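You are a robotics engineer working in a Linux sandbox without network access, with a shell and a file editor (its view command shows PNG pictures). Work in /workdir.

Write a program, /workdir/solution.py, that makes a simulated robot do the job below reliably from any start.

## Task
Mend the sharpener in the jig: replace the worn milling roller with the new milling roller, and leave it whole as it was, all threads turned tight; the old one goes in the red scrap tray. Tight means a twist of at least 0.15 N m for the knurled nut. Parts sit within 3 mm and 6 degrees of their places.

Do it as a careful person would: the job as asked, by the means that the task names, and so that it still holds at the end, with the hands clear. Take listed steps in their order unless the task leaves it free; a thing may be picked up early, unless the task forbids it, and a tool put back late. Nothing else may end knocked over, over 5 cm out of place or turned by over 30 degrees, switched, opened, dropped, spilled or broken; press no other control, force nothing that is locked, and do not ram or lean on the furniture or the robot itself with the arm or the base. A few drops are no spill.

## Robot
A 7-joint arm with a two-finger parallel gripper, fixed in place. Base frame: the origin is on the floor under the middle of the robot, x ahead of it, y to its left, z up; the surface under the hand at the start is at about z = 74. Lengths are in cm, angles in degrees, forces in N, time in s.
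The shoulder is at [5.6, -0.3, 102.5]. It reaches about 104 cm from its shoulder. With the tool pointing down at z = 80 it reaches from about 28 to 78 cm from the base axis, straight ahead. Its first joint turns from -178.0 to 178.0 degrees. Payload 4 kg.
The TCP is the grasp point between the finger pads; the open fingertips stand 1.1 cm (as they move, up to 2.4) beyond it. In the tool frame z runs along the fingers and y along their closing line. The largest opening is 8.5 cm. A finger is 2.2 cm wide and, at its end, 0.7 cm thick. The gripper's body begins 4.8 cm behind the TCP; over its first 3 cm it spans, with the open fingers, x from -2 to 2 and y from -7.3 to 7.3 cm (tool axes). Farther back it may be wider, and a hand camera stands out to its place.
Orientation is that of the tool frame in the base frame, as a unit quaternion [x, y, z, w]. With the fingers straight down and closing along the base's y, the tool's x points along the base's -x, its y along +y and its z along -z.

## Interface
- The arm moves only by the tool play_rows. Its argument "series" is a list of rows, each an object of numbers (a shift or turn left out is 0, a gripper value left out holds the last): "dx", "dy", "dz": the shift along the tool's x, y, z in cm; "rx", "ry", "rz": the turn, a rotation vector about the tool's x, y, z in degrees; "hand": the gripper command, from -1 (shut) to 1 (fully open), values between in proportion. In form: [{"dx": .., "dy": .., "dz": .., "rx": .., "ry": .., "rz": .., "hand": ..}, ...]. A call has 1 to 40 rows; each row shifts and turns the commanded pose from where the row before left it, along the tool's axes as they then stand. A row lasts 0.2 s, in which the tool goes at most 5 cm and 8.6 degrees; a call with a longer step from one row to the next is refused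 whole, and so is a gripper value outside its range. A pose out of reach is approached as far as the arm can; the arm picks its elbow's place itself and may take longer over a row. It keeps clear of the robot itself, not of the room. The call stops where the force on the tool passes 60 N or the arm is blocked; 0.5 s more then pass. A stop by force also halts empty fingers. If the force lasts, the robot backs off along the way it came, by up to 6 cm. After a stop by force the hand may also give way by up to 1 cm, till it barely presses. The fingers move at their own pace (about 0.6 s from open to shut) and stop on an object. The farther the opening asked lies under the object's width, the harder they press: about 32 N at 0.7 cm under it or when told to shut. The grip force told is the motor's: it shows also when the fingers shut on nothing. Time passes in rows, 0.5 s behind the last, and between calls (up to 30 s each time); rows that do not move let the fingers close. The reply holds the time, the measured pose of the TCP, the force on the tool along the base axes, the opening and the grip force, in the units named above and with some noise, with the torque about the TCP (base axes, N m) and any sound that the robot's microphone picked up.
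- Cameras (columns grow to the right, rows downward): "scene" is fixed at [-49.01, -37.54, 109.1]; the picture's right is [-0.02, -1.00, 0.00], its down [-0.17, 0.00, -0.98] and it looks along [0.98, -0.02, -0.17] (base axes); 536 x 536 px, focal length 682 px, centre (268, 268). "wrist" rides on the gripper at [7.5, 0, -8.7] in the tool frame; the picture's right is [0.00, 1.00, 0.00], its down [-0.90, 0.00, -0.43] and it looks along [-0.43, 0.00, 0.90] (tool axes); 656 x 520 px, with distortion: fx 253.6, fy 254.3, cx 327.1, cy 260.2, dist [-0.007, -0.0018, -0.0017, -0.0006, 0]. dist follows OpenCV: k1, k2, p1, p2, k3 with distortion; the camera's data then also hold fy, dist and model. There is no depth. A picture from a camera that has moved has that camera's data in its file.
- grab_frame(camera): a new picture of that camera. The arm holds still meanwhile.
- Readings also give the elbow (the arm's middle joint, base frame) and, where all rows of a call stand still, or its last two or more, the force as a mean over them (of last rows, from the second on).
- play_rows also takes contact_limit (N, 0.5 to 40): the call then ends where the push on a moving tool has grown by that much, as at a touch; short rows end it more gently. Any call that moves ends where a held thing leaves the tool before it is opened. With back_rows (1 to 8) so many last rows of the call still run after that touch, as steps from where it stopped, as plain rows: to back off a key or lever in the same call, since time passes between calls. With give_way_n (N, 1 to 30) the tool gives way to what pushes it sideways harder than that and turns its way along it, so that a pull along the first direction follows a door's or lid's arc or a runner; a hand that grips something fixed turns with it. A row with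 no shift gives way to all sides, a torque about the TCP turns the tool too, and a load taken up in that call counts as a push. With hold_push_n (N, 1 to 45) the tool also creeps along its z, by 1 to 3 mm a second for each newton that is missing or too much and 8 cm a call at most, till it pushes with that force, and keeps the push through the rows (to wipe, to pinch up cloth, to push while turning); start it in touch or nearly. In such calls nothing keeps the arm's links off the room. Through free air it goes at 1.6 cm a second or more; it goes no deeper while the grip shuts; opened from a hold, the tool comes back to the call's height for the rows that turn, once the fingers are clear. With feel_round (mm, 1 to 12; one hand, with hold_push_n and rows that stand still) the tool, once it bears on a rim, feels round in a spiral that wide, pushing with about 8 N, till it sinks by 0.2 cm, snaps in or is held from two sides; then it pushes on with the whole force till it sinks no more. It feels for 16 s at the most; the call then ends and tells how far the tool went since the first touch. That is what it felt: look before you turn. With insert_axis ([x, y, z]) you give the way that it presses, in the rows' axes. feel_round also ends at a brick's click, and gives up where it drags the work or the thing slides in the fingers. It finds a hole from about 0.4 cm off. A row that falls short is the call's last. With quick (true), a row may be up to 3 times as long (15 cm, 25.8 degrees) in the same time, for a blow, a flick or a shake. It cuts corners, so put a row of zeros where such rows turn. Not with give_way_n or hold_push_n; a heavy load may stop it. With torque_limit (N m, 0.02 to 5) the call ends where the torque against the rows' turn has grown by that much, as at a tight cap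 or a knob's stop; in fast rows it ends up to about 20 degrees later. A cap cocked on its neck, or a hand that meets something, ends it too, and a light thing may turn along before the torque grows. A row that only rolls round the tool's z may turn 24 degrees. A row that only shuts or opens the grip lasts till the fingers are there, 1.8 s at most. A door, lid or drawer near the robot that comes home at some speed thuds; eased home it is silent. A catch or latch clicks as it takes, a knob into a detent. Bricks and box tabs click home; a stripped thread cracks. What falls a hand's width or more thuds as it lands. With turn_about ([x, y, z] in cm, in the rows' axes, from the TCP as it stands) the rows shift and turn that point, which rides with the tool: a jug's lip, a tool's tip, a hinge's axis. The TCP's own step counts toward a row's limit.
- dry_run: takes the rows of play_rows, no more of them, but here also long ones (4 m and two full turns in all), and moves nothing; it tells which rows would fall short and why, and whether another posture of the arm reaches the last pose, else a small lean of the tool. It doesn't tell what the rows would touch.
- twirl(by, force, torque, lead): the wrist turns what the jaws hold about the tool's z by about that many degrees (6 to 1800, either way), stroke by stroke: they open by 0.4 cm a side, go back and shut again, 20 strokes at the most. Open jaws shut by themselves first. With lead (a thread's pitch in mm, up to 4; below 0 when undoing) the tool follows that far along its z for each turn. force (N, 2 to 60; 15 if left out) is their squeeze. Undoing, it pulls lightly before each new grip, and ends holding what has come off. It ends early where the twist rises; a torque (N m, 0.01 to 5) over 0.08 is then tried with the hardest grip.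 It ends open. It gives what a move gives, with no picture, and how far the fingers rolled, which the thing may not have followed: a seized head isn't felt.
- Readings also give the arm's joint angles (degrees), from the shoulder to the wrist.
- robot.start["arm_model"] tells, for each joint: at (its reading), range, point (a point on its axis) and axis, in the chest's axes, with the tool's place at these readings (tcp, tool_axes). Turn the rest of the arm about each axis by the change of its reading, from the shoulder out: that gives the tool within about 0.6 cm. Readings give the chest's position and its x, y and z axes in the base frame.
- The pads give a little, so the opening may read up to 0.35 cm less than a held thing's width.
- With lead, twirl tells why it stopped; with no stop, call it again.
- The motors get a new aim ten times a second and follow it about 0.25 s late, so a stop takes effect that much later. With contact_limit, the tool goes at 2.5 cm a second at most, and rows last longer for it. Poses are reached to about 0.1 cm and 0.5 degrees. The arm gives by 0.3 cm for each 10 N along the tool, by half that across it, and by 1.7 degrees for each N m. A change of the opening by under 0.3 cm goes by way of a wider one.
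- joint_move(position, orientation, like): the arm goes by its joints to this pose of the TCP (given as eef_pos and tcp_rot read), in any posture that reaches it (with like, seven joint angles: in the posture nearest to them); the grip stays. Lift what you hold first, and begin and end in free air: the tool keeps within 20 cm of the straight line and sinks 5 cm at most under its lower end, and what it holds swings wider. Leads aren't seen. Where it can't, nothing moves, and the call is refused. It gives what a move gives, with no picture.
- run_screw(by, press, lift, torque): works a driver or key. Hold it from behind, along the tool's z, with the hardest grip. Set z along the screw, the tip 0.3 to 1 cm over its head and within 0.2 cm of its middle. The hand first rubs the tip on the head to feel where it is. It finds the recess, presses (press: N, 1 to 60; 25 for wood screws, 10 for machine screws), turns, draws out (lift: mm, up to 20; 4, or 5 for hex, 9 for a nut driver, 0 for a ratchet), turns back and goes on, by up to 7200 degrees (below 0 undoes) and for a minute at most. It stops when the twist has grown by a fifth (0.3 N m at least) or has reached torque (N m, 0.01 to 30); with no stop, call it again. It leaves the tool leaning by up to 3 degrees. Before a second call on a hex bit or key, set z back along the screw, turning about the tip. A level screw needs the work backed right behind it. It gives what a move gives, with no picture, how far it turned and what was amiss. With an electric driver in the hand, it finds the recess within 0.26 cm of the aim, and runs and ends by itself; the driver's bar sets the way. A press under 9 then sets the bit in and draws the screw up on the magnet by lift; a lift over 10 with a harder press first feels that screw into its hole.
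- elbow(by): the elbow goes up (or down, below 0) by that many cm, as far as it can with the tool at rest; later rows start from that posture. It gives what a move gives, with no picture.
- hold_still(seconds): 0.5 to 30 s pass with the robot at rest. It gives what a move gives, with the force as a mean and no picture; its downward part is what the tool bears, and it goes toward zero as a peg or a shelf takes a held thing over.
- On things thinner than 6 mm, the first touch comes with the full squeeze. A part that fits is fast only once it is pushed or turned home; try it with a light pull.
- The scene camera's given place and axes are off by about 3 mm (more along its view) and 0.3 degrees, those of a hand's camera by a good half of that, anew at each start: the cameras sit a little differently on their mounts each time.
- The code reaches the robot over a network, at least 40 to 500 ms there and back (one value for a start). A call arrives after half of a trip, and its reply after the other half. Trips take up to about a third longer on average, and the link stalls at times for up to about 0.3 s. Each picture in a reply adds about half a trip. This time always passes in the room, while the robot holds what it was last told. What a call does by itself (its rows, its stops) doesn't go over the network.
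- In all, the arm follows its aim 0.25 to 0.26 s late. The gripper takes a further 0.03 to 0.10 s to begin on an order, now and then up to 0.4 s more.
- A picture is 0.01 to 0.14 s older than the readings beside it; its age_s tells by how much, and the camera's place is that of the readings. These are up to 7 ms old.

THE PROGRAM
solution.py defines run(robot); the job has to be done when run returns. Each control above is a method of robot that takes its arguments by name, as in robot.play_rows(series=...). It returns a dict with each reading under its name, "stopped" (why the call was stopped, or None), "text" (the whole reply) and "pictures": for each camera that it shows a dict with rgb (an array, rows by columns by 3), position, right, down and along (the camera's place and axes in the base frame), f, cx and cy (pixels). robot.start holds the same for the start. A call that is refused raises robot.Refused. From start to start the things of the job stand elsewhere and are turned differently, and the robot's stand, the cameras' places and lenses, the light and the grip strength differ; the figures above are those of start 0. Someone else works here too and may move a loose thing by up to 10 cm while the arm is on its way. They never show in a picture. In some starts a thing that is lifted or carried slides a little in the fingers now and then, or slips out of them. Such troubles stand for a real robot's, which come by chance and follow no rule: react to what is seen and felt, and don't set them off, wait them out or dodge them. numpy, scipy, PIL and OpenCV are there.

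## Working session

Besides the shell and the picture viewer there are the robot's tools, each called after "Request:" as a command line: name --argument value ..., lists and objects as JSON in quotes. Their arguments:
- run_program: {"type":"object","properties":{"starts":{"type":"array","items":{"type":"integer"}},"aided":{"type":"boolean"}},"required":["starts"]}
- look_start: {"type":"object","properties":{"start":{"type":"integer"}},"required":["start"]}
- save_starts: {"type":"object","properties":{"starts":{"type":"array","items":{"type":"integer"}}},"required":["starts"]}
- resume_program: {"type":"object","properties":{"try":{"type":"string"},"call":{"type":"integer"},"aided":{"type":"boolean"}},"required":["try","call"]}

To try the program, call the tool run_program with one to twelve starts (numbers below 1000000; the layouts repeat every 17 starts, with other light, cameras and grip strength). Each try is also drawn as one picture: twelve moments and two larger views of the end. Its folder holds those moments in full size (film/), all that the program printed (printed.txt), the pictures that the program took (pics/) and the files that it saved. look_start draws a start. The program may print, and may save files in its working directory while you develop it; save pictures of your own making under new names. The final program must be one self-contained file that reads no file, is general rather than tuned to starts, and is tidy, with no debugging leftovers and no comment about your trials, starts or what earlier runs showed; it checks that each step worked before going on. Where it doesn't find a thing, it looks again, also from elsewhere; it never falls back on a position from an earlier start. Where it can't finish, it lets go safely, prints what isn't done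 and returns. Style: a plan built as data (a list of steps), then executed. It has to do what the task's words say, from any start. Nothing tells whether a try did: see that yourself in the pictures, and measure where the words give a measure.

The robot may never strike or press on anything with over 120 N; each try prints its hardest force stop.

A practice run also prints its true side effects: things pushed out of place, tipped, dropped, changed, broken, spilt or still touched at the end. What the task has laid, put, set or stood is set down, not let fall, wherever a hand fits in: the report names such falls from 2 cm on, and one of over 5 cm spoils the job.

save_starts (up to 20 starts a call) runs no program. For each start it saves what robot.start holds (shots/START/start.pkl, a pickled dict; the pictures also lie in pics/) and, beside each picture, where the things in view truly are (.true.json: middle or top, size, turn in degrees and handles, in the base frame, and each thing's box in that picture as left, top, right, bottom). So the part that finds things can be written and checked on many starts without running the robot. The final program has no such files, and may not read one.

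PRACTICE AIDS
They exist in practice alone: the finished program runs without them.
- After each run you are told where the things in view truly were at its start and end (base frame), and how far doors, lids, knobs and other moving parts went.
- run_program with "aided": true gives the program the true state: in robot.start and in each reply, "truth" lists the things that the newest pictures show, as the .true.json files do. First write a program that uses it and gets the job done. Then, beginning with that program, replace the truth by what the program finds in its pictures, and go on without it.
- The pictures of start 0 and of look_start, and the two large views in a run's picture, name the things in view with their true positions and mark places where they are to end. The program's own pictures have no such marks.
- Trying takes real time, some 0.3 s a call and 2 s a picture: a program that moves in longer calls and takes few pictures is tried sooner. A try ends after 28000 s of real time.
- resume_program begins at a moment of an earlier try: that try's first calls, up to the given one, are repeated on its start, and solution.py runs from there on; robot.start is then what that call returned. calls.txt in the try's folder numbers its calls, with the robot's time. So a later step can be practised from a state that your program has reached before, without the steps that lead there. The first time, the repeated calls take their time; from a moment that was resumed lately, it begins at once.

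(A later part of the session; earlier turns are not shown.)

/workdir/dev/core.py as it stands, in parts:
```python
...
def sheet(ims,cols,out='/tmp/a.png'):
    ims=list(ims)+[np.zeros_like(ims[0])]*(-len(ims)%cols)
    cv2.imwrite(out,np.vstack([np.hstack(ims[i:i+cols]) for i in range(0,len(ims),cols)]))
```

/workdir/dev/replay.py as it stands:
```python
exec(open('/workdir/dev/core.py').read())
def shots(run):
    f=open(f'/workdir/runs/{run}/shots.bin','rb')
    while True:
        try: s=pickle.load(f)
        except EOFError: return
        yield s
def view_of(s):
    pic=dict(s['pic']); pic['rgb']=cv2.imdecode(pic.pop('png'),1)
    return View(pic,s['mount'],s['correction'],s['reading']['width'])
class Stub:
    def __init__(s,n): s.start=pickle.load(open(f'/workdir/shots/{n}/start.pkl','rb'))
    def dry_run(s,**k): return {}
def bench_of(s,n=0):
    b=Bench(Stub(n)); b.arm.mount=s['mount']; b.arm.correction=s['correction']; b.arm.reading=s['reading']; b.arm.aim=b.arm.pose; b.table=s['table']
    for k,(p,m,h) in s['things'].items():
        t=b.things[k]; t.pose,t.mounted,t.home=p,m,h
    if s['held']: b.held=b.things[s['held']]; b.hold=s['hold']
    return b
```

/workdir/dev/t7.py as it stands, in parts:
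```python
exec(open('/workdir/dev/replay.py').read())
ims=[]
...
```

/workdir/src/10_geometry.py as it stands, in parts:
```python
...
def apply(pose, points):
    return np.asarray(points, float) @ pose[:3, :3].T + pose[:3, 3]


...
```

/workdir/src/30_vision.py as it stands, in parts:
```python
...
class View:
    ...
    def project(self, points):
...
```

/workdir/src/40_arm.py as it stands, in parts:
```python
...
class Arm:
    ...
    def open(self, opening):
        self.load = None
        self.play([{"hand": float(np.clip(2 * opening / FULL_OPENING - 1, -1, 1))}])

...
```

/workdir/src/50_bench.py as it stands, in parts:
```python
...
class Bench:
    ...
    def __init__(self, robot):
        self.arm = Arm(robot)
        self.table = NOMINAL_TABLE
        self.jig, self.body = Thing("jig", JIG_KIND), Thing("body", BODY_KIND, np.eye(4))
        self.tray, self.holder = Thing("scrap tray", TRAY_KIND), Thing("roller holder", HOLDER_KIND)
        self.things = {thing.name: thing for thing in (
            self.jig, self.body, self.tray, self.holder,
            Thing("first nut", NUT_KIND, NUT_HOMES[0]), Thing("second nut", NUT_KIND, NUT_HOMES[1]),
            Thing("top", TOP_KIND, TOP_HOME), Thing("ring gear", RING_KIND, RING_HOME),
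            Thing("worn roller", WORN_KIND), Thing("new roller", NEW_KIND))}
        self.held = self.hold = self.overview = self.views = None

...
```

```bash
cd /workdir; cat > dev/lg.sh <<'EOF'
#!/bin/bash
# lg.sh run from to [v]
if [ -n "$4" ]; then awk -v a=$2 -v b=$3 '$1>=a && $1<=b' runs/$1/log.txt; else awk -v a=$2 -v b=$3 '$1>=a && $1<=b' runs/$1/log.txt | grep -v '      \. '; fi | sed 's/play_rows//; s/  */ /g' | cut -c1-190
EOF
chmod +x dev/lg.sh; for s in 1 2 3 4 7 8 10 12 13 14 15 16; do echo "## $s"; grep '!!' runs/017_start$s/log.txt | cut -c1-110 | head -4; done; for s in 2 4 7; do echo "## $s";  grep -B6 -A3 'slipped' runs/017_start$s/log.txt | sed 's/play_rows//; s/  */ /g' | cut -c1-190; done
```

```text
## 1
## 2
 189  431.2   !! put Trouble('the part slipped out of the fingers')
 215  479.4   !! put Trouble('the part slipped out of the fingers')
## 3
 340  759.1   !! put Trouble('the part slipped out of the fingers')
 440  973.8   !! pick Trouble('the first nut is no longer where it was')
## 4
  89  222.0   !! put Trouble('the part slipped out of the fingers')
## 7
 160  439.4   !! put Trouble('the part slipped out of the fingers')
## 8
## 10
 737 1379.5   !! put Trouble('the part slipped out of the fingers')
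## 12
## 13
 192  448.5   !! put Trouble('the part slipped out of the fingers')
## 14
## 15
 395  816.4   !! pick Trouble('the top is no longer where it was')
## 16
 294  587.3   !! put Trouble('something is under the worn roller')
 300  603.7   !! put Trouble('the part slipped out of the fingers')
 482  787.5   !! put Trouble('the part slipped out of the fingers')
## 2
 186 421.3 . 3 [ 43.09 -48.78 92.33] j7 79 F [ 0.09 0.2 -0.72] tz -0.03 w 5.83 g 32 
 186 421.3 push False short by [-0.03 -0.07 0. ]
 186 421.3 PUT top [ 53.03 -33.17 73.99] t0.0 y-135.0
 187 422.2 . 1 [ 43.14 -48.71 94.03] j7 80 F [ 1. 0.2 -1. ] tz -0.01 w 5.83 g 32 
 188 424.8 . 10 [ 52.95 -33.15 94.11] j7 60 F [ 0.9 -0.5 -1.3] tz 0.04 w 5.83 g 32 
 189 431.2 . 40 {'contact_limit': 7.0} [ 53.06 -33.2 83.06] j7 55 F [-0.2 -0.5 0.6] tz 0.01 w 4.78 g 0 stopped in row 30: the held thing left the tool; the command
 189 431.2 !! put Trouble('the part slipped out of the fingers')
 190 432.2 . 1 [ 53.04 -33.19 83.02] j7 55 F [ 0.09 -0.1 -0.36] tz 0.02 w 6.28 g 0 
 191 434.4 . 8 [ 53.03 -33.27 85.94] j7 57 F [0.2 0.1 0.2] tz -0.03 w 6.28 g 0 
 192 435.4 . 2 [ 52.95 -33.27 93.93] j7 60 F [ 0.2 -0.4 -0.9] tz 0.00 w 6.28 g 0 
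--
 212 475.2 . 12 {'contact_limit': 7.0} [ 43.13 -48.71 91.57] j7 80 F [ 0.3 0.1 -0.2] tz -0.02 w 5.79 g 30 
 213 476.4 . 3 [ 43.11 -48.71 91.52] j7 80 F [ 0.05 -0.21 -0.39] tz -0.05 w 5.79 g 30 
 213 476.4 push False short by [-0.02 0.01 0.05]
 213 476.4 PUT ring gear [ 43.07 -26.1 73.99] t0.0 y-134.9
 214 477.4 . 2 [ 43.15 -48.67 94.09] j7 81 F [-0.3 1.1 -1.1] tz 0.00 w 5.79 g 30 
 215 479.4 . 12 [ 43.19 -37.63 93.96] j7 69 F [1. 1. 0.7] tz -0.02 w 4.76 g 0 stopped in row 8: the held thing left the tool; the commande
 215 479.4 !! put Trouble('the part slipped out of the fingers')
 216 480.4 . 1 [ 43.1 -37.75 93.96] j7 69 F [-0.38 -0.25 0.08] tz 0.01 w 6.28 g 0 
 217 482.7 . 8 [ 43.11 -37.72 96.96] j7 70 F [-0.1 -0.3 0.3] tz -0.03 w 6.28 g 0 
 218 484.7 . 7 [ 44.51 -37.51 105.92] j7 123 F [-0.1 0.4 0.4] tz 0.00 w 6.28 g 0 
## 4
 86 217.3 . 13 {'contact_limit': 3.0} [ 42.39 -49.51 92.58] j7 120 F [-0.2 0.3 -0.7] tz 0.01 w 2.51 g 37 
 87 218.6 . 3 [ 42.36 -49.53 92.56] j7 120 F [-0.21 0.01 -0.15] tz 0.00 w 2.51 g 38 
 87 218.6 push False short by [-0.07 -0.03 0.11]
 87 218.6 PUT first nut [ 29.71 -42.41 74. ] t0.0 y-135.0
 88 219.7 . 2 [ 42.39 -49.5 95. ] j7 121 F [0. 0.1 0.1] tz 0.03 w 2.51 g 37 
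 89 222.0 . 8 [ 29.71 -42.39 95. ] j7 104 F [-0.9 -0.4 0.6] tz 0.01 w 1.46 g 0 
 89 222.0 !! put Trouble('the part slipped out of the fingers')
 90 223.1 . 1 [ 29.7 -42.39 95.02] j7 104 F [-0.04 0.07 0.05] tz -0.02 w 3.03 g 0 
 91 225.4 . 8 [ 29.69 -42.43 98.01] j7 105 F [-0.6 -0.1 0.3] tz 0.06 w 3.03 g 0 
 92 226.9 . 4 [ 40.95 -41.01 106.1 ] j7 120 F [ 0.4 -0.6 -1. ] tz 0.00 w 3.03 g 0 
## 7
 157 434.0 . 3 [ 47.42 -51.54 92.78] j7 127 F [-0.01 0.03 0. ] tz 0.03 w 2.59 g 37 
 157 434.0 push False short by [0.02 0.08 0.17]
 157 434.0 PUT second nut [ 44.56 -34.58 74. ] t0.0 y-135.1
 158 435.4 . 2 [ 47.41 -51.56 95.04] j7 129 F [-0.3 -0.3 -0.7] tz 0.00 w 2.59 g 37 
 159 438.2 . 9 [ 44.53 -34.65 94.95] j7 102 F [ 0.4 -0.7 -0.1] tz -0.01 w 2.42 g 0 
 160 439.4 . 40 {'contact_limit': 7.0} [ 44.54 -34.65 94.95] j7 102 F [ 0.3 -0.2 0.1] tz 0.01 w 1.51 g 0 stopped in row 2: the held thing left the tool; the commande
 160 439.4 !! put Trouble('the part slipped out of the fingers')
 161 440.7 . 1 [ 44.54 -34.65 94.94] j7 102 F [ 0.07 -0.09 0.28] tz 0.03 w 3.00 g 0 
 162 443.3 . 8 [ 44.56 -34.67 97.94] j7 103 F [-0.8 0.9 0.5] tz 0.03 w 3.00 g 0 
 163 444.9 . 3 [ 51.6 -37.27 106. ] j7 126 F [-1. 0. -0.6] tz -0.01 w 3.00 g 0 
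```

```bash
cd /workdir; for s in 8 14; do echo "## $s"; n=$(grep 'PUT first nut' runs/017_start$s/log.txt | sed -n 2p | awk '{print $1}'); dev/lg.sh 017_start$s $((n-3)) $((n+32)) v | head -60; done
```

```text
## 8
 480 976.8 . 1 [ 26.17 -45.67 77.83] j7 95 F [0.04 0.29 0.04] tz -0.01 w 2.57 g 30 
 481 978.2 . 3 [ 26.17 -45.67 77.83] j7 95 F [0.03 0.24 0.22] tz 0.01 w 2.57 g 30 
 482 981.2 . 12 {'contact_limit': 7.0} [ 26.22 -45.73 82.45] j7 97 F [ 0. -0.8 0. ] tz -0.05 w 2.57 g 30 
 483 982.5 . 3 [ 26.23 -45.71 82.43] j7 97 F [-0.28 0.31 -0.24] tz -0.02 w 2.57 g 30 
 483 982.5 push False short by [0.02 0. 0.15]
 483 982.5 PUT first nut [ 38.93 -52.85 87.71] t0.0 y-135.0
 484 984.5 . 7 [ 26.29 -45.65 95.66] j7 104 F [ 0.4 -0.5 0.8] tz 0.00 w 2.57 g 30 
 485 987.0 . 8 [ 38.85 -52.81 95.69] j7 116 F [ 0.1 -0.6 0.1] tz -0.03 w 2.57 g 31 
 486 988.8 . 5 {'contact_limit': 7.0} [ 38.91 -52.69 93.65] j7 116 F [-0.2 0. 0. ] tz 0.03 w 2.57 g 30 
 487 988.8 grip first nut moved [-0.1 0.04 -0.04] tip 0.2 support 0.72 ERR [-0.04 0.04 -0.02] true tilt 0
 488 990.5 . 3 [ 39.05 -52.79 92.62] j7 116 F [ 0.1 0.4 -0.2] tz 0.00 w 2.57 g 30 
 489 991.4 . 1 [ 38.95 -52.67 92.65] j7 115 F [0.5 0.1 0.3] tz -0.03 w 2.57 g 30 
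 490 992.3 . 1 [ 38.85 -52.85 92.66] j7 115 F [-0.5 0.4 -0.6] tz 0.00 w 2.57 g 31 
 491 993.2 . 1 [ 38.87 -52.74 92.69] j7 116 F [ 0.2 -0.1 0.9] tz 0.00 w 2.57 g 30 
 492 994.1 . 1 {'contact_limit': 3.0} [ 38.89 -52.74 92.69] j7 116 F [ 0.23 -0.22 -0.18] tz 0.02 w 2.57 g 30 
 493 995.3 . 3 [ 38.89 -52.73 92.69] j7 116 F [-0.12 0.01 -0.15] tz 0.00 w 2.57 g 30 
 494 997.6 . 16 {'contact_limit': 3.0} [ 38.88 -52.56 92.01] j7 115 F [ 0. -0.1 0.1] tz -0.03 w 2.57 g 30 stopped in row 8: the force on the tool changed by as much a
 495 999.1 . 4 [ 38.89 -52.68 92.01] j7 116 F [0.03 0.22 1.98] tz 0.01 w 2.57 g 30 
 495 999.1 push True short by [-0.03 0.04 1.17]
 495 999.1 SEATED first nut after 1 pushes; off [-0.03 0.04 0.52]
 496 1000.2 . 1 [ 38.89 -52.67 91.87] j7 115 F [ 0.04 -0.37 0.66] tz -0.01 w 4.07 g 0 
 497 1002.4 . 8 [ 38.93 -52.62 94.82] j7 116 F [ 0.7 0.9 -1.1] tz 0.01 w 4.07 g 0 
 498 1004.7 . 8 [ 35.83 -53.39 93.97] j7 60 F [-0.2 0. -0.4] tz 0.02 w 4.07 g 0 
 500 1009.2 . 18 [ 40.65 -50.37 94.08] j7 -72 F [ 0. -0.1 -0.4] tz 0.03 w 4.07 g 0 
 501 1009.2 rate first nut 2 views 1 guesses []
 501 1009.2 rate first nut 2 views 10 guesses [0.5 0.48 0.41 0.34] [ 36.43 -55.58 86.04] t7.4 y-2.2 tone [-0.03 0.34] ERR [ 7.28 -15.41 12.03] true tilt 0
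 501 1009.2 recognise first nut True cpu 1.7
 502 1013.7 . 9 [ 37.29 -44.25 105.84] j7 -138 F [0.8 0.4 0.4] tz 0.02 w 4.07 g 0 
 504 1016.7 . 9 [ 37.91 -53.61 94.1 ] j7 -71 F [ 0.7 -1.2 -0.4] tz -0.01 w 4.07 g 0 
 506 1021.2 . 18 [ 32.95 -56.01 93.89] j7 61 F [ 0.4 -0.3 0.8] tz -0.04 w 4.07 g 0 
 507 1021.2 examine [ 36.1 -55.68 74.01] t0.0 y-135.0 in jig [-0.04 -0.04] corr [ 0.04 0.02 -0.16] [ 0.19 0.03 -0.1 ] ERR [-0. 0.12 0.06] true tilt 0 dyaw 0.0 {'body': 0.49, 'top': 0.87, 'ri
 508 1022.8 . 1 [ 33.21 -55.98 94.03] j7 61 F [ 1.1 -0.5 -0.6] tz -0.01 w 4.07 g 0 
 510 1027.3 . 18 [ 38.12 -53.32 93.94] j7 -71 F [ 0.1 -0.5 0.4] tz 0.03 w 4.07 g 0 
 511 1027.3 rate first nut 2 views 1 guesses [0.54] [ 36.13 -55.54 86.09] t4.2 y-2.0 tone [-0.03 0.46] ERR [ 7.1 -15.42 12.09] true tilt 0
 511 1027.3 rate first nut 2 views 10 guesses [0.69 0.54 0.52 0.48 0.47] [ 35.98 -56.48 85.36] t14.1 y0.4 tone [0.15 0.19] ERR [ 6.96 -15.99 11.33] true tilt 0
 511 1027.3 recognise first nut True cpu 2.3
## 14
 428 918.9 . 1 [ 41.73 -30.48 77.69] j7 93 F [-0.09 -0.02 -0.2 ] tz -0.03 w 2.56 g 30 
 429 920.1 . 3 [ 41.72 -30.48 77.7 ] j7 93 F [0.04 0.14 0.04] tz -0.04 w 2.56 g 31 
 430 923.2 . 12 {'contact_limit': 7.0} [ 41.76 -30.34 82.32] j7 96 F [ 0.6 1. -1.1] tz 0.01 w 2.56 g 31 
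 431 924.5 . 3 [ 41.76 -30.34 82.29] j7 96 F [ 0. -0.07 -0.14] tz 0.00 w 2.56 g 31 
 431 924.5 push False short by [0. 0.15 0.03]
 431 924.5 PUT first nut [ 52.91 -38.87 87.69] t0.0 y-134.6
 432 926.8 . 7 [ 41.65 -30.32 95.27] j7 104 F [-1. 0. 0.] tz 0.02 w 2.56 g 30 
 433 934.2 . 34 [ 52.94 -38.76 95.34] j7 -133 F [ 0.1 0.9 -0.7] tz 0.02 w 2.56 g 31 
 434 935.9 . 5 {'contact_limit': 7.0} [ 52.9 -38.84 93.35] j7 -133 F [-0.1 0.1 -0.5] tz 0.02 w 2.56 g 31 
 435 935.9 grip first nut moved [-0.05 -0.02 0.12] tip 0.1 support 0.56 ERR [ 0.16 -0.02 -0.17] true tilt 0
 436 937.5 . 2 [ 52.85 -38.79 92.59] j7 -132 F [-0.1 0.3 -0.3] tz 0.02 w 2.56 g 30 
 437 938.4 . 1 [ 52.89 -38.83 92.75] j7 -132 F [1. 0.5 0.3] tz -0.01 w 2.56 g 31 
 438 939.3 . 1 [ 52.89 -38.85 92.74] j7 -132 F [-0.2 -1. -0.4] tz 0.01 w 2.56 g 31 
 439 940.1 . 1 [ 52.77 -38.89 92.68] j7 -132 F [0. 0.3 0.8] tz 0.01 w 2.56 g 31 
 440 941.0 . 1 {'contact_limit': 3.0} [ 52.73 -38.87 92.63] j7 -132 F [ 0.02 -0.23 -0.38] tz 0.01 w 2.56 g 31 
 441 942.3 . 3 [ 52.73 -38.87 92.64] j7 -132 F [-0.18 -0.04 0.04] tz 0.00 w 2.56 g 30 
 442 944.7 . 16 {'contact_limit': 3.0} [ 52.75 -38.87 91.89] j7 -132 F [ 0.4 -0.1 -0.2] tz 0.01 w 2.56 g 31 stopped in row 8: the force on the tool changed by as much a
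 443 946.1 . 4 [ 52.76 -38.88 91.89] j7 -132 F [-0.07 0.1 2.32] tz 0.00 w 2.56 g 30 
 443 946.1 push True short by [-0.08 -0.03 1.03]
 443 946.1 SEATED first nut after 1 pushes; off [-0.08 -0.03 0.38]
 444 947.2 . 1 [ 52.74 -38.87 91.74] j7 -132 F [-0.05 0.12 0.53] tz 0.00 w 4.05 g 0 
 445 949.5 . 8 [ 52.77 -38.81 94.74] j7 -132 F [0.3 0. 0.3] tz 0.00 w 4.05 g 0 
 446 952.0 . 9 [ 53.76 -36.16 93.95] j7 -71 F [-0.4 -0.2 -0.3] tz -0.01 w 4.05 g 0 
 448 956.6 . 18 [ 50.18 -40.42 94. ] j7 60 F [-0.1 -0.1 -0.6] tz 0.05 w 4.05 g 0 
 449 956.6 rate first nut 2 views 1 guesses []
 449 956.6 rate first nut 2 views 10 guesses [0.62 0.61 0.59 0.5 0.46 0.42] [ 51.18 -41.52 85.83] t35.4 y-5.3 tone [-0.02 0.28] ERR [ 3.2 -14.27 11.61] true tilt 0
 449 956.6 recognise first nut True cpu 2.5
 450 962.3 . 11 [ 51.41 -30.51 106.19] j7 127 F [0.3 0.1 0.4] tz 0.00 w 4.05 g 0 
 452 965.5 . 11 [ 47.48 -42.99 93.95] j7 60 F [0.6 0.3 0.2] tz -0.03 w 4.05 g 0 
 454 970.1 . 18 [ 51.17 -38.99 93.93] j7 -71 F [-0.2 1.1 0.8] tz 0.03 w 4.05 g 0 
 455 970.1 examine [ 50.11 -41.74 73.99] t0.0 y-134.7 in jig [ 0.08 -0.04] corr [ 0.02 -0.06 0.12] [ 0.05 -0.13 -0.04] ERR [ 0.01 -0.04 0.04] true tilt 0 dyaw 0.3 {'body': 0.52, 'top': 0.82,
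 456 971.7 . 1 [ 51.68 -38.97 93.99] j7 -71 F [ 0.9 -0.3 0.4] tz 0.01 w 4.05 g 0 
 458 976.3 . 18 [ 47.76 -42.99 93.92] j7 60 F [ 0.3 0.4 -0.2] tz 0.02 w 4.05 g 0 
 459 976.3 rate first nut 2 views 1 guesses []
 459 976.3 rate first nut 2 views 10 guesses [0.59 0.47 0.42] [ 50.01 -41.69 86.04] t2.2 y0.6 tone [-0.01 0.45] ERR [ 2.75 -14.3 12.04] true tilt 0
 459 976.3 recognise first nut True cpu 2.3
```

```bash
cd /workdir; dev/lg.sh 017_start3 336 352 v | head -24; echo; dev/lg.sh 017_start3 430 450; echo; dev/lg.sh 017_start10 733 738 v;  dev/lg.sh 017_start10 739 800 | head -22; echo; dev/lg.sh 017_start13 189 193 v; dev/lg.sh 017_start13 194 215; echo; dev/lg.sh 017_start15 388 405
```

```text
 336 749.9 . 3 [ 36.7 -23.94 76.13] j7 -119 F [-0.11 -0.29 0.6 ] tz -0.02 w 5.83 g 31 
 337 753.1 . 12 {'contact_limit': 7.0} [ 36.69 -23.97 80.62] j7 -117 F [ 0.4 -0.3 -0.4] tz 0.02 w 5.83 g 30 
 338 754.4 . 3 [ 36.67 -23.96 80.67] j7 -117 F [ 0.06 0.22 -0.49] tz -0.01 w 5.83 g 31 
 338 754.4 push False short by [-0.06 -0.05 0.07]
 338 754.4 PUT ring gear [ 32.49 -45.14 84.92] t0.0 y-135.1
 339 756.6 . 7 [ 36.65 -23.95 94.14] j7 -108 F [-0.6 0.5 -0.4] tz 0.02 w 5.83 g 31 
 340 759.1 . 11 [ 33.62 -38.1 94.08] j7 -93 F [-0.2 0.4 -0.5] tz -0.01 w 4.83 g 0 stopped in row 9: the held thing left the tool; the commande
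 340 759.1 !! put Trouble('the part slipped out of the fingers')
 341 760.2 . 1 [ 33.7 -38.03 94.07] j7 -93 F [ 0.1 -0.23 -0.34] tz 0.00 w 6.41 g 0 
 342 762.6 . 8 [ 33.74 -38.1 97.02] j7 -92 F [0.4 0.2 0.8] tz 0.02 w 6.41 g 0 
 343 764.9 . 8 [ 34.06 -33.79 105.97] j7 -148 F [-0.8 -0.2 -0.6] tz 0.01 w 6.41 g 0 
 345 767.9 . 9 [ 34.49 -42.82 94.01] j7 -85 F [-0.4 -0.3 -0.8] tz 0.02 w 6.41 g 0 
 347 772.6 . 18 [ 29.66 -45.64 93.94] j7 43 F [ 1. 0.3 -0.2] tz 0.00 w 6.41 g 0 
 348 772.6 examine [ 32.49 -45.13 74.02] t0.0 y-134.9 in jig [-0. -0.06] corr [-0.02 -0.08 -0.32] [0.1 0.15 0.12] ERR [-0.01 0.07 0.07] true tilt 0 dyaw 0.1 {'body': 0.74, 'new ro': 0.68}
 349 774.4 . 2 [ 30.84 -38.83 94.04] j7 39 F [0.3 1.2 0.6] tz -0.03 w 6.41 g 0 
 351 779.1 . 18 [ 35.41 -35.54 94.05] j7 -86 F [ 0.8 -0.1 0.4] tz -0.02 w 6.41 g 0 
 352 779.1 rate ring gear 2 views 1 guesses []
 352 779.1 rate ring gear 2 views 10 guesses [0.39 0.35 0.24 0.23 0.21] [ 36.53 -37.84 75.32] t8.6 y47.5 tone [0.02 0.75] ERR [ 1.19 -6.85 0.61] true tilt 13 dyaw 8.5
 352 779.1 recognise ring gear False cpu 14.4
 352 779.1 SEARCH ring gear [ 33.65 -38.08 92.37]

 432 955.0 examine [ 32.46 -45.17 74.02] t0.0 y-134.8 in jig [ 0.04 -0.04] corr [-0.02 -0.08 -0.32] [0.1 0.15 0.12] ERR [-0.04 0.03 0.07] true tilt 0 dyaw 0.2 {'body': 0.51, 'top': 0.91, 'ri
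 436 961.9 rate first nut 2 views 1 guesses [0.9] [ 22.5 -35.29 74.02] t0.0 y75.6 tone [0.07 0.38] ERR [-0. 0.01 0.02] true tilt 0
 436 961.9 recognise first nut True cpu 0.1
 436 961.9 plan first nut 1 goals [ 22.5 -35.29 77.79] lean 0 twist 145 cpu 0.0
 436 961.9 PICK first nut
 440 973.8 rate first nut 3 views 1 guesses [0.6] [ 22.5 -35.29 74.02] t0.0 y21.6 tone [0.06 0.43] ERR [5.6 2.91 0.02] true tilt 0
 440 973.8 !! pick Trouble('the first nut is no longer where it was')
 449 989.2 examine [ 32.46 -45.17 74.02] t0.0 y-134.9 in jig [ 0.04 -0.04] corr [-0.02 -0.08 -0.32] [0.1 0.15 0.12] ERR [-0.04 0.03 0.07] true tilt 0 dyaw 0.1 {'body': 0.46, 'top': 0.9, 'rin

 733 1371.2 . 1 [ 38.93 -38.92 77.78] j7 -135 F [ 0.15 0.23 -0.23] tz -0.03 w 2.58 g 22 
 734 1372.5 . 3 [ 38.93 -38.92 77.78] j7 -135 F [-0.07 0.17 0.01] tz 0.03 w 2.58 g 22 
 735 1375.6 . 12 {'contact_limit': 7.0} [ 38.77 -39.02 82.31] j7 -133 F [-1. 0.3 0.4] tz 0.00 w 2.58 g 22 
 736 1376.9 . 3 [ 38.77 -39.01 82.29] j7 -133 F [-0.06 -0.24 -0.24] tz -0.01 w 2.58 g 22 
 736 1376.9 push False short by [-0.13 -0.13 0.02]
 736 1376.9 PUT second nut [ 40.27 -51.63 87.7 ] t0.0 y-135.7
 737 1379.5 . 7 [ 38.77 -39.13 95.55] j7 -132 F [-0.2 0.3 -0.5] tz 0.01 w 1.60 g 0 stopped in row 7: the held thing left the tool; the commande
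 737 1379.5 !! put Trouble('the part slipped out of the fingers')
 738 1380.6 . 1 [ 38.77 -39.13 95.54] j7 -132 F [0.07 0.24 0.23] tz -0.01 w 3.08 g 0 
 745 1392.6 examine [ 43.11 -48.85 74. ] t0.0 y-135.7 in jig [0.04 0.06] corr [0.11 0.06 0. ] [-0.13 0.03 0.13] ERR [ 0.01 -0.05 0.05] true tilt 0 dyaw 0.3 {'body': 0.47, 'first ': 0.82, 'to
 749 1400.1 rate second nut 2 views 1 guesses []
 749 1400.1 rate second nut 2 views 4 guesses [0.87] [ 38.78 -39.25 74. ] t0.0 y-0.1 tone [0.08 0.32] ERR [-0.02 -0.05 0. ] true tilt 0
 749 1400.1 recognise second nut True cpu 1.1
 749 1400.1 plan second nut 1 goals [ 38.78 -39.25 77.77] lean 0 twist 127 cpu 0.1
 749 1400.1 PICK second nut
 753 1416.7 rate second nut 3 views 1 guesses [0.89] [ 38.79 -39.26 74. ] t0.0 y48.4 tone [0.08 0.25] ERR [-0.01 -0.06 0. ] true tilt 0
 758 1426.3 push False short by [-0.06 -0.03 0.02]
 758 1426.3 PUT second nut [ 40.25 -51.64 87.7 ] t0.0 y-135.7
 762 1432.2 grip second nut moved [-0.01 -0.02 0.01] tip 0.2 support 0.65 ERR [-0.02 -0.08 -0.02] true tilt 0
 770 1443.6 push True short by [-0.03 0.03 0.63]
 770 1443.6 SEATED second nut after 1 pushes; off [-0.03 0.03 -0.02]
 776 1453.9 rate second nut 2 views 1 guesses [0.86] [ 40.29 -51.6 87.72] t0.6 y47.0 tone [0.11 0.09] ERR [-0.02 -0.01 0.02] true tilt 0
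 776 1453.9 recognise second nut True cpu 0.1

 189 440.3 . 3 [ 46.62 -52.36 92.38] j7 89 F [ 0.01 -0.08 -0.76] tz -0.01 w 5.77 g 40 
 189 440.3 push False short by [ 0.01 -0.05 0.04]
 189 440.3 PUT top [ 57.92 -38.12 74. ] t0.0 y-134.9
 190 441.3 . 1 [ 46.68 -52.33 94.13] j7 89 F [-0.5 0.3 -1. ] tz -0.01 w 5.77 g 38 
 191 443.9 . 10 [ 57.83 -38.13 94.19] j7 72 F [-0.9 0. -1. ] tz -0.01 w 5.77 g 39 
 192 448.5 . 40 {'contact_limit': 7.0} [ 57.9 -38.09 86.69] j7 70 F [-1.3 0.4 -0.2] tz 0.02 w 4.84 g 0 stopped in row 21: the held thing left the tool; the command
 192 448.5 !! put Trouble('the part slipped out of the fingers')
 193 449.5 . 1 [ 57.9 -38.09 86.69] j7 70 F [ 0.07 0.16 -0.07] tz 0.03 w 6.36 g 0 
 201 461.6 rate top 2 views 1 guesses []
 201 461.6 rate top 2 views 4 guesses [0.91 0.91 0.91] [ 58.73 -38.25 74. ] t0.0 y47.8 tone [0.09 1.34] ERR [-0.07 -0.05 0. ] true tilt 0 dyaw -0.2
 201 461.6 recognise top True cpu 6.7
 201 461.6 ===== take off the ring gear
 207 478.2 examine [ 46.55 -52.25 74. ] t0.0 y-135.4 in jig [ 0.05 -0.06] corr [-0.07 0.11 -0.02] [ 0.09 0.02 -0.08] ERR [-0.15 0.05 0.05] true tilt 0 dyaw -0.4 {'body': 0.42, 'ring g': 0.75
 207 478.2 plan ring gear 6 goals [ 46.55 -52.25 86.98] lean 0 twist 97 cpu 0.0
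 207 478.2 PICK ring gear
 215 492.7 push False short by [-0. 0.02 0.02]
 215 492.7 PUT ring gear [ 49.41 -32.45 74. ] t0.0 y-134.9

 390 801.1 rate top 2 views 1 guesses [0.96] [ 47.22 -41.68 74. ] t0.0 y-134.6 tone [0.03 1.24] ERR [ 0.02 -0.08 0. ] true tilt 0 dyaw 0.4
 390 801.1 recognise top True cpu 0.1
 390 801.1 plan top 1 goals [ 47.22 -41.68 76.14] lean 0 twist 91 cpu 0.0
 390 801.1 PICK top
 395 816.4 rate top 3 views 1 guesses [0.63] [ 47.22 -41.67 74. ] t0.0 y-134.6 tone [0.02 0.94] ERR [-5.68 6.33 0. ] true tilt 0 dyaw -1.6
 395 816.4 !! pick Trouble('the top is no longer where it was')
 404 830.5 examine [ 36.01 -55.84 74. ] t0.0 y-134.5 in jig [ 0.02 -0.03] corr [-0.01 0.07 -0.23] [-0.21 0.03 -0.21] ERR [-0.09 -0.04 0.05] true tilt 0 dyaw 0.5 {'body': 0.54, 'ring g': 0.9,
```

```bash
cd /workdir; dev/lg.sh 017_start4 90 112; echo; dev/lg.sh 017_start16 268 301 v; dev/lg.sh 017_start16 302 546 | head -60
```

```text
 97 234.7 rate first nut 2 views 1 guesses []
 97 234.7 rate first nut 2 views 4 guesses [0.37] [ 25.06 -38.03 74.83] t71.8 y29.9 tone [0.02 0.58] ERR [-5.34 18.78 0. ] true tilt 180
 97 234.7 recognise first nut False cpu 0.8
 97 234.7 SEARCH first nut [ 29.71 -42.39 92.93]
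 99 238.5 rate first nut 1 views 10 guesses [0.67 0.65 0.64 0.6 0.53 0.51 0.49 0.44 0.39 0.21] [ 29.54 -55.98 76.4 ] t180.0 y-179.9 tone [0.07 0.2 ] ERR [-0.06 0.02 0. ] true tilt 180
 103 248.9 rate first nut 2 views 1 guesses [0.69] [ 29.58 -55.91 76.16] t177.4 y-178.8 tone [0.09 0.26] ERR [-0. 0.04 -0.24] true tilt 180
 103 248.9 rate first nut 2 views 10 guesses [0.64 0.31] [ 29.32 -55.95 76.13] t170.5 y180.0 tone [0.09 0.26] ERR [-0.09 0.02 -0.26] true tilt 180
 103 248.9 recognise first nut True cpu 1.8
 103 248.9 plan first nut 4 goals None cpu 3.8
 103 248.9 plan first nut 4 goals None cpu 12.1
 109 278.3 rate first nut 2 views 1 guesses [0.63] [ 29.59 -55.94 76.09] t177.3 y106.5 tone [0.09 0.26] ERR [-0.01 0.01 -0.31] true tilt 180
 109 278.3 rate first nut 2 views 10 guesses [0.54] [ 29.34 -56. 76.06] t171.5 y-178.5 tone [0.09 0.26] ERR [-0.08 -0.01 -0.33] true tilt 180
 109 278.3 recognise first nut True cpu 1.6
 109 278.3 plan first nut 4 goals None cpu 3.9
 109 278.3 plan first nut 4 goals None cpu 11.3

 269 544.9 plan worn roller 3 goals [ 41.71 -54.34 87.34] lean 30 twist 13 cpu 1.1
 269 544.9 PICK worn roller
 270 549.3 . 9 [ 41.66 -54.27 94.07] j7 24 F [ 0.3 -0.2 0.1] tz 0.02 w 7.27 g 0 
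 271 550.5 . 1 [ 41.64 -54.31 94.01] j7 24 F [-0.05 -0.04 0.1 ] tz 0.00 w 2.88 g 0 
 272 553.0 . 10 {'contact_limit': 7.0} [ 41.73 -54.28 90.31] j7 26 F [-0.1 0.5 0.9] tz -0.01 w 2.88 g 0 
 273 555.2 . 8 {'contact_limit': 7.0} [ 41.63 -54.34 87.35] j7 27 F [ 0.5 -0.5 -0.8] tz 0.01 w 2.88 g 0 
 274 556.0 . 1 [ 41.77 -54.25 87.39] j7 27 F [-0.4 -0.3 0.6] tz -0.02 w 2.88 g 0 
 275 556.7 . 1 [ 41.67 -54.32 87.27] j7 28 F [-0.3 0.3 -0.7] tz 0.01 w 2.88 g 0 
 276 557.5 . 1 [ 41.72 -54.34 87.38] j7 27 F [-0.4 0.1 0.1] tz -0.02 w 2.88 g 0 
 277 558.6 . 1 [ 41.73 -54.33 87.39] j7 27 F [ 0. -0.13 -0.03] tz 0.00 w 1.40 g 30 
 278 559.8 . 3 [ 41.73 -54.33 87.39] j7 27 F [-0.41 0.01 -0.15] tz 0.00 w 1.40 g 30 
 279 562.7 . 12 {'contact_limit': 7.0} [ 41.8 -54.35 91.85] j7 25 F [ 1. 1.2 -0.6] tz -0.02 w 1.40 g 30 
 280 563.9 . 3 [ 41.8 -54.36 91.81] j7 25 F [-0.17 -0.05 -0.4 ] tz -0.02 w 1.40 g 30 
 280 563.9 push False short by [ 0.09 -0.02 -0.03]
 280 563.9 PUT worn roller [ 33.33 -74.64 73.74] t0.0 y45.7
 282 566.1 . 4 [ 41.76 -54.29 98.21] j7 22 F [ 0.6 -0.5 -0.3] tz 0.00 w 1.40 g 31 
 283 568.8 . 11 [ 32.55 -74.27 98.45] j7 51 F [-0.5 0.1 1.1] tz -0.01 w 1.40 g 30 
 284 577.4 . 40 {'contact_limit': 7.0} [ 32.73 -74.29 82.16] j7 60 F [ 0.2 0.1 -1.4] tz -0.03 w 1.40 g 30 
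 285 578.1 . 1 {'contact_limit': 7.0} [ 32.73 -74.29 81.76] j7 60 F [0.1 0.9 0.2] tz -0.03 w 1.40 g 30 
 286 578.1 grip worn roller moved [-0.01 0.03 -0.01] tip 0.0 support 0.56 ERR [-0.03 0.08 0.02] true tilt 1
 288 579.6 . 2 [ 32.62 -74.29 81.07] j7 60 F [-0.3 -0.8 1.1] tz -0.03 w 1.40 g 30 
 289 580.3 . 1 [ 32.58 -74.2 81.09] j7 60 F [ 0.5 -0.7 1.9] tz 0.00 w 1.40 g 31 
 290 581.7 . 3 [ 32.56 -74.2 81.09] j7 60 F [ 0.56 -0.16 2.35] tz 0.01 w 1.40 g 30 
 291 583.1 . 11 {'contact_limit': 3.0} [ 32.53 -74.19 81.1 ] j7 60 F [-0.1 -0.1 1.5] tz 0.03 w 1.40 g 30 stopped in row 4: the force on the tool changed by as much a
 292 584.4 . 4 [ 32.53 -74.19 81.09] j7 60 F [-0.29 0.73 2.97] tz -0.02 w 1.40 g 30 
 293 585.9 . 10 {'contact_limit': 3.0} [ 32.54 -74.21 81.1 ] j7 60 F [0.3 0. 1. ] tz 0.01 w 1.40 g 31 stopped in row 5: the force on the tool changed by as much a
 294 587.3 . 4 [ 32.53 -74.22 81.09] j7 60 F [-0.41 0.96 2.66] tz 0.00 w 1.40 g 30 
 294 587.3 push True short by [-0.02 -0.05 1.34]
 294 587.3 !! put Trouble('something is under the worn roller')
 295 588.4 . 3 [ 32.54 -74.23 81.09] j7 60 F [-0.39 0.54 2.78] tz 0.00 w 1.40 g 30 
 296 597.0 . 40 {'contact_limit': 7.0} [ 32.61 -74.12 96.7 ] j7 52 F [ 0.2 0.1 -1. ] tz 0.05 w 1.40 g 30 
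 297 598.3 . 4 {'contact_limit': 7.0} [ 32.67 -74.2 98.15] j7 51 F [-0.5 -0.5 -0.7] tz -0.03 w 1.40 g 30 
 298 599.5 . 3 [ 32.66 -74.21 98.19] j7 51 F [-0.05 -0.22 -0.36] tz -0.02 w 1.40 g 30 
 298 599.5 push False short by [ 0.11 -0.04 -0.09]
 298 599.5 PUT worn roller [ 27.48 -46.04 74.02] t0.0 y-134.3
 300 603.7 . 17 [ 28.3 -45.59 98.36] j7 -91 F [-0.1 0.1 0.1] tz 0.02 w 0.39 g 0 
 300 603.7 !! put Trouble('the part slipped out of the fingers')
 301 604.7 . 1 [ 28.35 -45.58 98.35] j7 -91 F [-0.19 -0.11 -0.06] tz 0.00 w 1.84 g 0 
 306 612.8 rate scrap tray 2 views 1 guesses [0.69] [ 33.33 -74.67 73.33] t0.0 y45.6 tone [0.8 0.13] ERR [ 0.13 -0.37 -0.72] true tilt 0 dyaw 0.6
 306 612.8 rate scrap tray 2 views 4 guesses [0.71 0.55 0.53 0.36] [ 33.13 -74.37 74.02] t0.0 y45.7 tone [0.81 0.1 ] ERR [-0.07 -0.07 -0.03] true tilt 0 dyaw 0.7
 306 612.8 recognise scrap tray True cpu 1.1
 310 620.2 rate worn roller 2 views 1 guesses []
 310 620.2 rate worn roller 2 views 4 guesses [0.59 0.59 0.45] [ 34.35 -41.3 74.42] t80.8 y-36.3 tone [0.71 0.42] ERR [-1.01 -0.98 0.19] true tilt 90
 310 620.2 recognise worn roller True cpu 1.0
 310 620.2 plan worn roller 3 goals None cpu 0.2
 329 620.2 plan worn roller 4 goals None cpu 1.4
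 332 620.2 plan worn roller 2 goals None cpu 0.9
 336 631.4 rate scrap tray 2 views 1 guesses [0.56] [ 33.33 -74.64 73.73] t0.0 y45.8 tone [0.8 0.1] ERR [ 0.13 -0.34 -0.32] true tilt 0 dyaw 0.8
 336 631.4 rate scrap tray 2 views 4 guesses [0.71 0.55 0.53 0.35] [ 33.14 -74.37 74.02] t0.0 y45.6 tone [0.8 0.11] ERR [-0.06 -0.07 -0.03] true tilt 0 dyaw 0.6
 336 631.4 recognise scrap tray True cpu 1.1
 340 638.8 rate worn roller 2 views 1 guesses []
 340 638.8 rate worn roller 2 views 10 guesses [0.82 0.7 0.66 0.65 0.65 0.6 0.58 0.54 0.51] [ 31.44 -44.43 74.49] t88.6 y-41.8 tone [0.82 0.32] ERR [ 0.03 0.09 -0.13] true tilt 90
 340 638.8 recognise worn roller True cpu 1.4
 340 638.8 plan worn roller 3 goals None cpu 0.2
 360 638.8 plan worn roller 4 goals None cpu 1.5
 362 638.8 plan worn roller 2 goals [ 33.74 -41.98 76.65] lean 1 twist -76 cpu 0.7
 362 638.8 PICK worn roller
 366 653.3 rate worn roller 3 views 1 guesses [0.79] [ 31.46 -44.44 74.55] t88.4 y52.6 tone [0.83 0.29] ERR [ 0.05 0.07 -0.07] true tilt 90
 375 665.1 push False short by [ 0.01 0.01 -0.05]
 375 665.1 PUT worn roller [ 25.69 -68.66 74.74] t90.0 y106.0
 380 680.3 grip worn roller moved [0.01 0.05 0.03] tip 0.0 support 0.66 ERR [ 0.01 0.14 -0.03] true tilt 91
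 384 686.7 push True short by [-0. 0.03 0.55]
 391 698.7 rate worn roller 2 views 1 guesses [0.75] [ 25.75 -68.62 74.45] t88.8 y53.2 tone [0.83 0.26] ERR [ 0.04 0.06 -0.19] true tilt 90
 391 698.7 recognise worn roller True cpu 0.1
 391 698.7 plan worn roller 3 goals None cpu 0.2
 411 698.7 plan worn roller 4 goals None cpu 1.4
 414 698.7 plan worn roller 2 goals [ 24.54 -64.49 76.85] lean 29 twist 0 cpu 0.4
 414 698.7 PICK worn roller
 419 714.8 rate worn roller 3 views 1 guesses [0.78] [ 25.75 -68.64 74.48] t89.0 y174.2 tone [0.84 0.23] ERR [ 0.02 0.04 -0.17] true tilt 90
 427 725.9 push False short by [-0.12 0.01 0.02]
 427 725.9 PUT worn roller [ 25.69 -68.66 74.74] t90.0 y106.0
 433 738.1 grip worn roller moved [ 0.04 0.06 -0.01] tip 0.0 support 0.71 ERR [-0.05 0.1 -0.14] true tilt 91
 441 747.2 push True short by [0.06 0.03 0.5 ]
 448 759.2 rate worn roller 2 views 1 guesses [0.79] [ 25.83 -68.61 74.55] t89.9 y125.4 tone [0.83 0.25] ERR [ 0.03 -0.02 -0.15] true tilt 90
 448 759.2 recognise worn roller True cpu 0.1
 448 759.2 plan worn roller 3 goals None cpu 0.3
 468 759.2 plan worn roller 4 goals None cpu 1.9
 470 759.2 plan worn roller 2 goals [ 24.75 -64.88 76.76] lean 15 twist 0 cpu 0.5
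 470 759.2 PICK worn roller
 475 775.9 rate worn roller 3 views 1 guesses [0.76] [ 25.81 -68.58 74.5 ] t88.1 y135.1 tone [0.85 0.24] ERR [ 0.02 0.01 -0.11] true tilt 90
 481 785.6 push False short by [-0.06 -0.01 0.06]
 481 785.6 PUT worn roller [ 25.69 -68.66 74.74] t90.0 y106.0
 482 787.5 !! put Trouble('the part slipped out of the fingers')
 488 798.0 rate scrap tray 2 views 1 guesses [0.65] [ 33.33 -74.68 73.4 ] t0.0 y45.8 tone [0.8 0.12] ERR [ 0.13 -0.38 -0.65] true tilt 0 dyaw 0.8
 488 798.0 rate scrap tray 2 views 4 guesses [0.72 0.55 0.53 0.37] [ 33.14 -74.38 74.02] t0.0 y45.7 tone [0.81 0.1 ] ERR [-0.06 -0.08 -0.03] true tilt 0 dyaw 0.7
 488 798.0 recognise scrap tray True cpu 1.5
 492 805.0 rate worn roller 2 views 1 guesses []
 492 805.0 rate worn roller 2 views 4 guesses [0.44 0.41] [ 24.88 -62.75 74.19] t80.9 y35.0 tone [0.81 0.25] ERR [-0.02 -0.6 -0.05] true tilt 90
 492 805.0 recognise worn roller True cpu 0.9
 492 805.0 plan worn roller 3 goals None cpu 0.2
 511 805.0 plan worn roller 4 goals None cpu 1.4
 514 805.0 plan worn roller 2 goals None cpu 1.1
 518 816.1 rate scrap tray 2 views 1 guesses [0.6] [ 33.34 -74.65 73.8 ] t0.0 y45.6 tone [0.81 0.1 ] ERR [ 0.14 -0.35 -0.25] true tilt 0 dyaw 0.6
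 518 816.1 rate scrap tray 2 views 4 guesses [0.7 0.54 0.52 0.36] [ 33.13 -74.38 74.02] t0.0 y45.7 tone [0.81 0.11] ERR [-0.07 -0.08 -0.03] true tilt 0 dyaw 0.7
 518 816.1 recognise scrap tray True cpu 1.6
 522 823.4 rate worn roller 2 views 1 guesses []
 522 823.4 rate worn roller 2 views 10 guesses [0.67 0.56 0.56 0.42 0.4 0.39 0.37] [ 25.05 -61.91 74.51] t87.4 y43.7 tone [0.83 0.21] ERR [-0.07 0.07 -0.06] true tilt 90
 522 823.4 recognise worn roller True cpu 1.7
```

```bash
cd /workdir; cat > dev/t8.py <<'EOF'
exec(open('/workdir/dev/replay.py').read())
ims=[]
for n in (1,2,3,4,7,8,10,12,13,14,15,16):
    for s in shots(f'017_start{n}'):
        if s['cam']=='wrist' and s['reading']['eef_pos'][2]>104 and s['things']['roller holder'][0] is not None: break
    v=view_of(s); J=s['things']['jig'][0]
    xs=np.arange(-50,40,0.2); ys=np.arange(25,-30,-0.2)
    P=apply(J,np.stack([*np.meshgrid(xs,ys),np.zeros((len(ys),len(xs)))],-1))
    u=v.project(P).astype(np.float32)
    im=cv2.remap(v.picture['rgb'][:,:,::-1].copy(),u[...,0],u[...,1],cv2.INTER_LINEAR)
    for x in range(-40,40,10):
        for y in range(-20,21,10): cv2.circle(im,(int((x+50)*5),int((25-y)*5)),2,(0,0,255) if x==y==0 else (0,200,0),-1)
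    cv2.putText(im,str(n),(4,14),0,0.5,(0,255,255),1)
    ims.append(im)
sheet(ims,4)
EOF
python dev/t8.py
```

```text
(no output)
```

View /tmp/a.png

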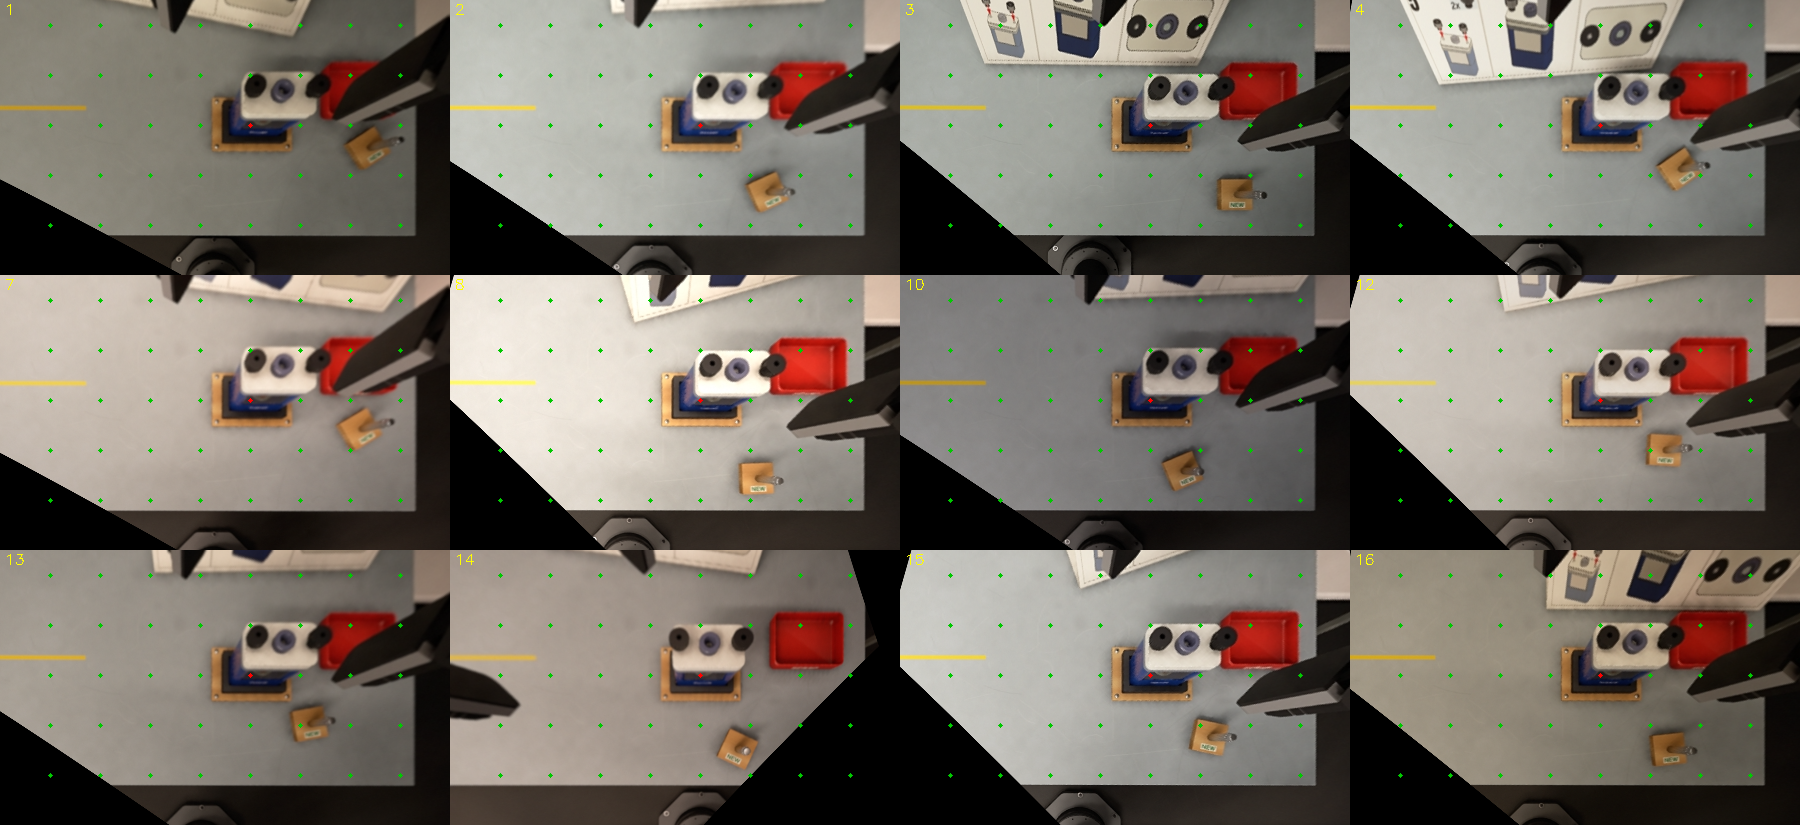

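```bash
cd /workdir; for s in 1 3 10 12 13 15; do echo "## $s"; grep 'TIGHTEN\|SEATED\|=====  *screw\|===== see' runs/017_start$s/log.txt | sed 's/  */ /g' | cut -c1-90 | tail -n +1 | awk '{printf "%s | ", $0} END {print ""}' | sed 's/SEATED//g; s/pushes; off//g'; done; grep -h -c wiggle runs/017_start*/log.txt
```

```text
## 1
 319 683.0  new roller after 1  [ 0. -0.05 0.02] |  359 767.6  ring gear after 1  [-0. -0.04 -0.05] |  403 857.0  top after 2  [ 0. 0.02 -0.02] |  410 867.1 ===== screw on the first nut |  442 930.3  first nut after 1  [0.02 0.08 0.21] |  538 1100.8 TIGHTEN first nut 0.258 twist 96 |  545 1111.1 ===== screw on the second nut |  578 1178.2  second nut after 1  [ 0.06 -0.04 -0.05] |  677 1356.0 TIGHTEN second nut 0.235 twist 90 |  684 1367.0 ===== see that the worn roller is still in the tray | 
## 3
 310 694.1  new roller after 1  [0.02 0. 0.01] |  381 857.2  ring gear after 1  [ 0.04 -0.04 0.05] |  419 933.2  top after 1  [-0.02 -0.03 -0.03] |  426 943.4 ===== screw on the first nut |  477 1048.0  first nut after 1  [ 0.05 -0.02 0.02] |  614 1271.6 TIGHTEN first nut 0.190 twist 25 |  621 1282.7 ===== screw on the second nut |  651 1348.9  second nut after 1  [ 0.02 -0.04 -0. ] |  805 1596.7 TIGHTEN second nut 0.190 twist 25 |  812 1608.7 ===== see that the worn roller is still in the tray | 
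## 10
 327 712.2  new roller after 1  [-0.07 -0.01 -0. ] |  370 801.5  ring gear after 2  [ 0.05 0.08 -0.03] |  418 894.7  top after 2  [ 0.07 -0.06 -0. ] |  425 905.3 ===== screw on the first nut |  460 966.6  first nut after 1  [ 0.04 0.02 -0.02] |  601 1197.3 TIGHTEN first nut 0.178 twist 25 |  709 1324.9 TIGHTEN first nut 0.217 twist 25 |  716 1336.6 ===== screw on the second nut |  770 1443.6  second nut after 1  [-0.03 0.03 -0.02] |  910 1674.5 TIGHTEN second nut 0.173 twist 24 | 1005 1790.5 TIGHTEN second nut 0.203 twist 25 | 1012 1801.5 ===== see that the worn roller is still in the tray | 
## 12
 321 726.3  new roller after 1  [-0.02 -0.07 -0. ] |  359 806.0  ring gear after 1  [ 0.08 -0.04 0.03] |  398 895.0  top after 2  [ 0.04 0. -0.02] |  405 906.5 ===== screw on the first nut |  437 970.5  first nut after 1  [-0.03 -0.04 0. ] |  580 1218.4 TIGHTEN first nut 0.193 twist 25 |  587 1229.8 ===== screw on the second nut |  622 1299.2  second nut after 1  [-0.02 -0.07 0. ] |  754 1535.2 TIGHTEN second nut 0.148 twist 25 |  838 1644.3 TIGHTEN second nut 0.150 twist 25 |  925 1755.9 TIGHTEN second nut 0.170 twist 25 |  947 1785.5 TIGHTEN second nut 0.270 twist 135 |  954 1797.5 ===== see that the worn roller is still in the tray | 
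## 13
 336 681.2  new roller after 1  [-0.02 0.03 0.03] |  375 755.9  ring gear after 1  [-0.02 -0.08 0. ] |  416 839.1  top after 2  [-0.04 0.01 -0.02] |  423 848.6 ===== screw on the first nut |  455 903.3  first nut after 1  [ 0.07 -0.04 0.2 ] |  596 1127.8 TIGHTEN first nut 0.202 twist 24 |  603 1138.2 ===== screw on the second nut |  634 1198.1  second nut after 1  [ 0.02 -0.04 0. ] |  776 1425.7 TIGHTEN second nut 0.218 twist 25 |  783 1436.6 ===== see that the worn roller is still in the tray | 
## 15
 331 696.9  new roller after 1  [-0.05 -0.01 0.02] |  373 774.3  ring gear after 1  [-0.05 0.06 0.13] |  437 928.6  top after 1  [-0.01 0. 0.02] |  444 938.9 ===== screw on the first nut |  476 996.3  first nut after 1  [ 0.06 -0.01 -0.01] |  607 1206.5 TIGHTEN first nut 0.223 twist 55 |  614 1216.7 ===== screw on the second nut |  648 1281.9  second nut after 1  [ 0.09 -0.06 0.35] |  791 1505.7 TIGHTEN second nut 0.212 twist 24 |  798 1516.1 ===== see that the worn roller is still in the tray | 
1
2
1
1
2
0
0
0
0
0
0
3
```

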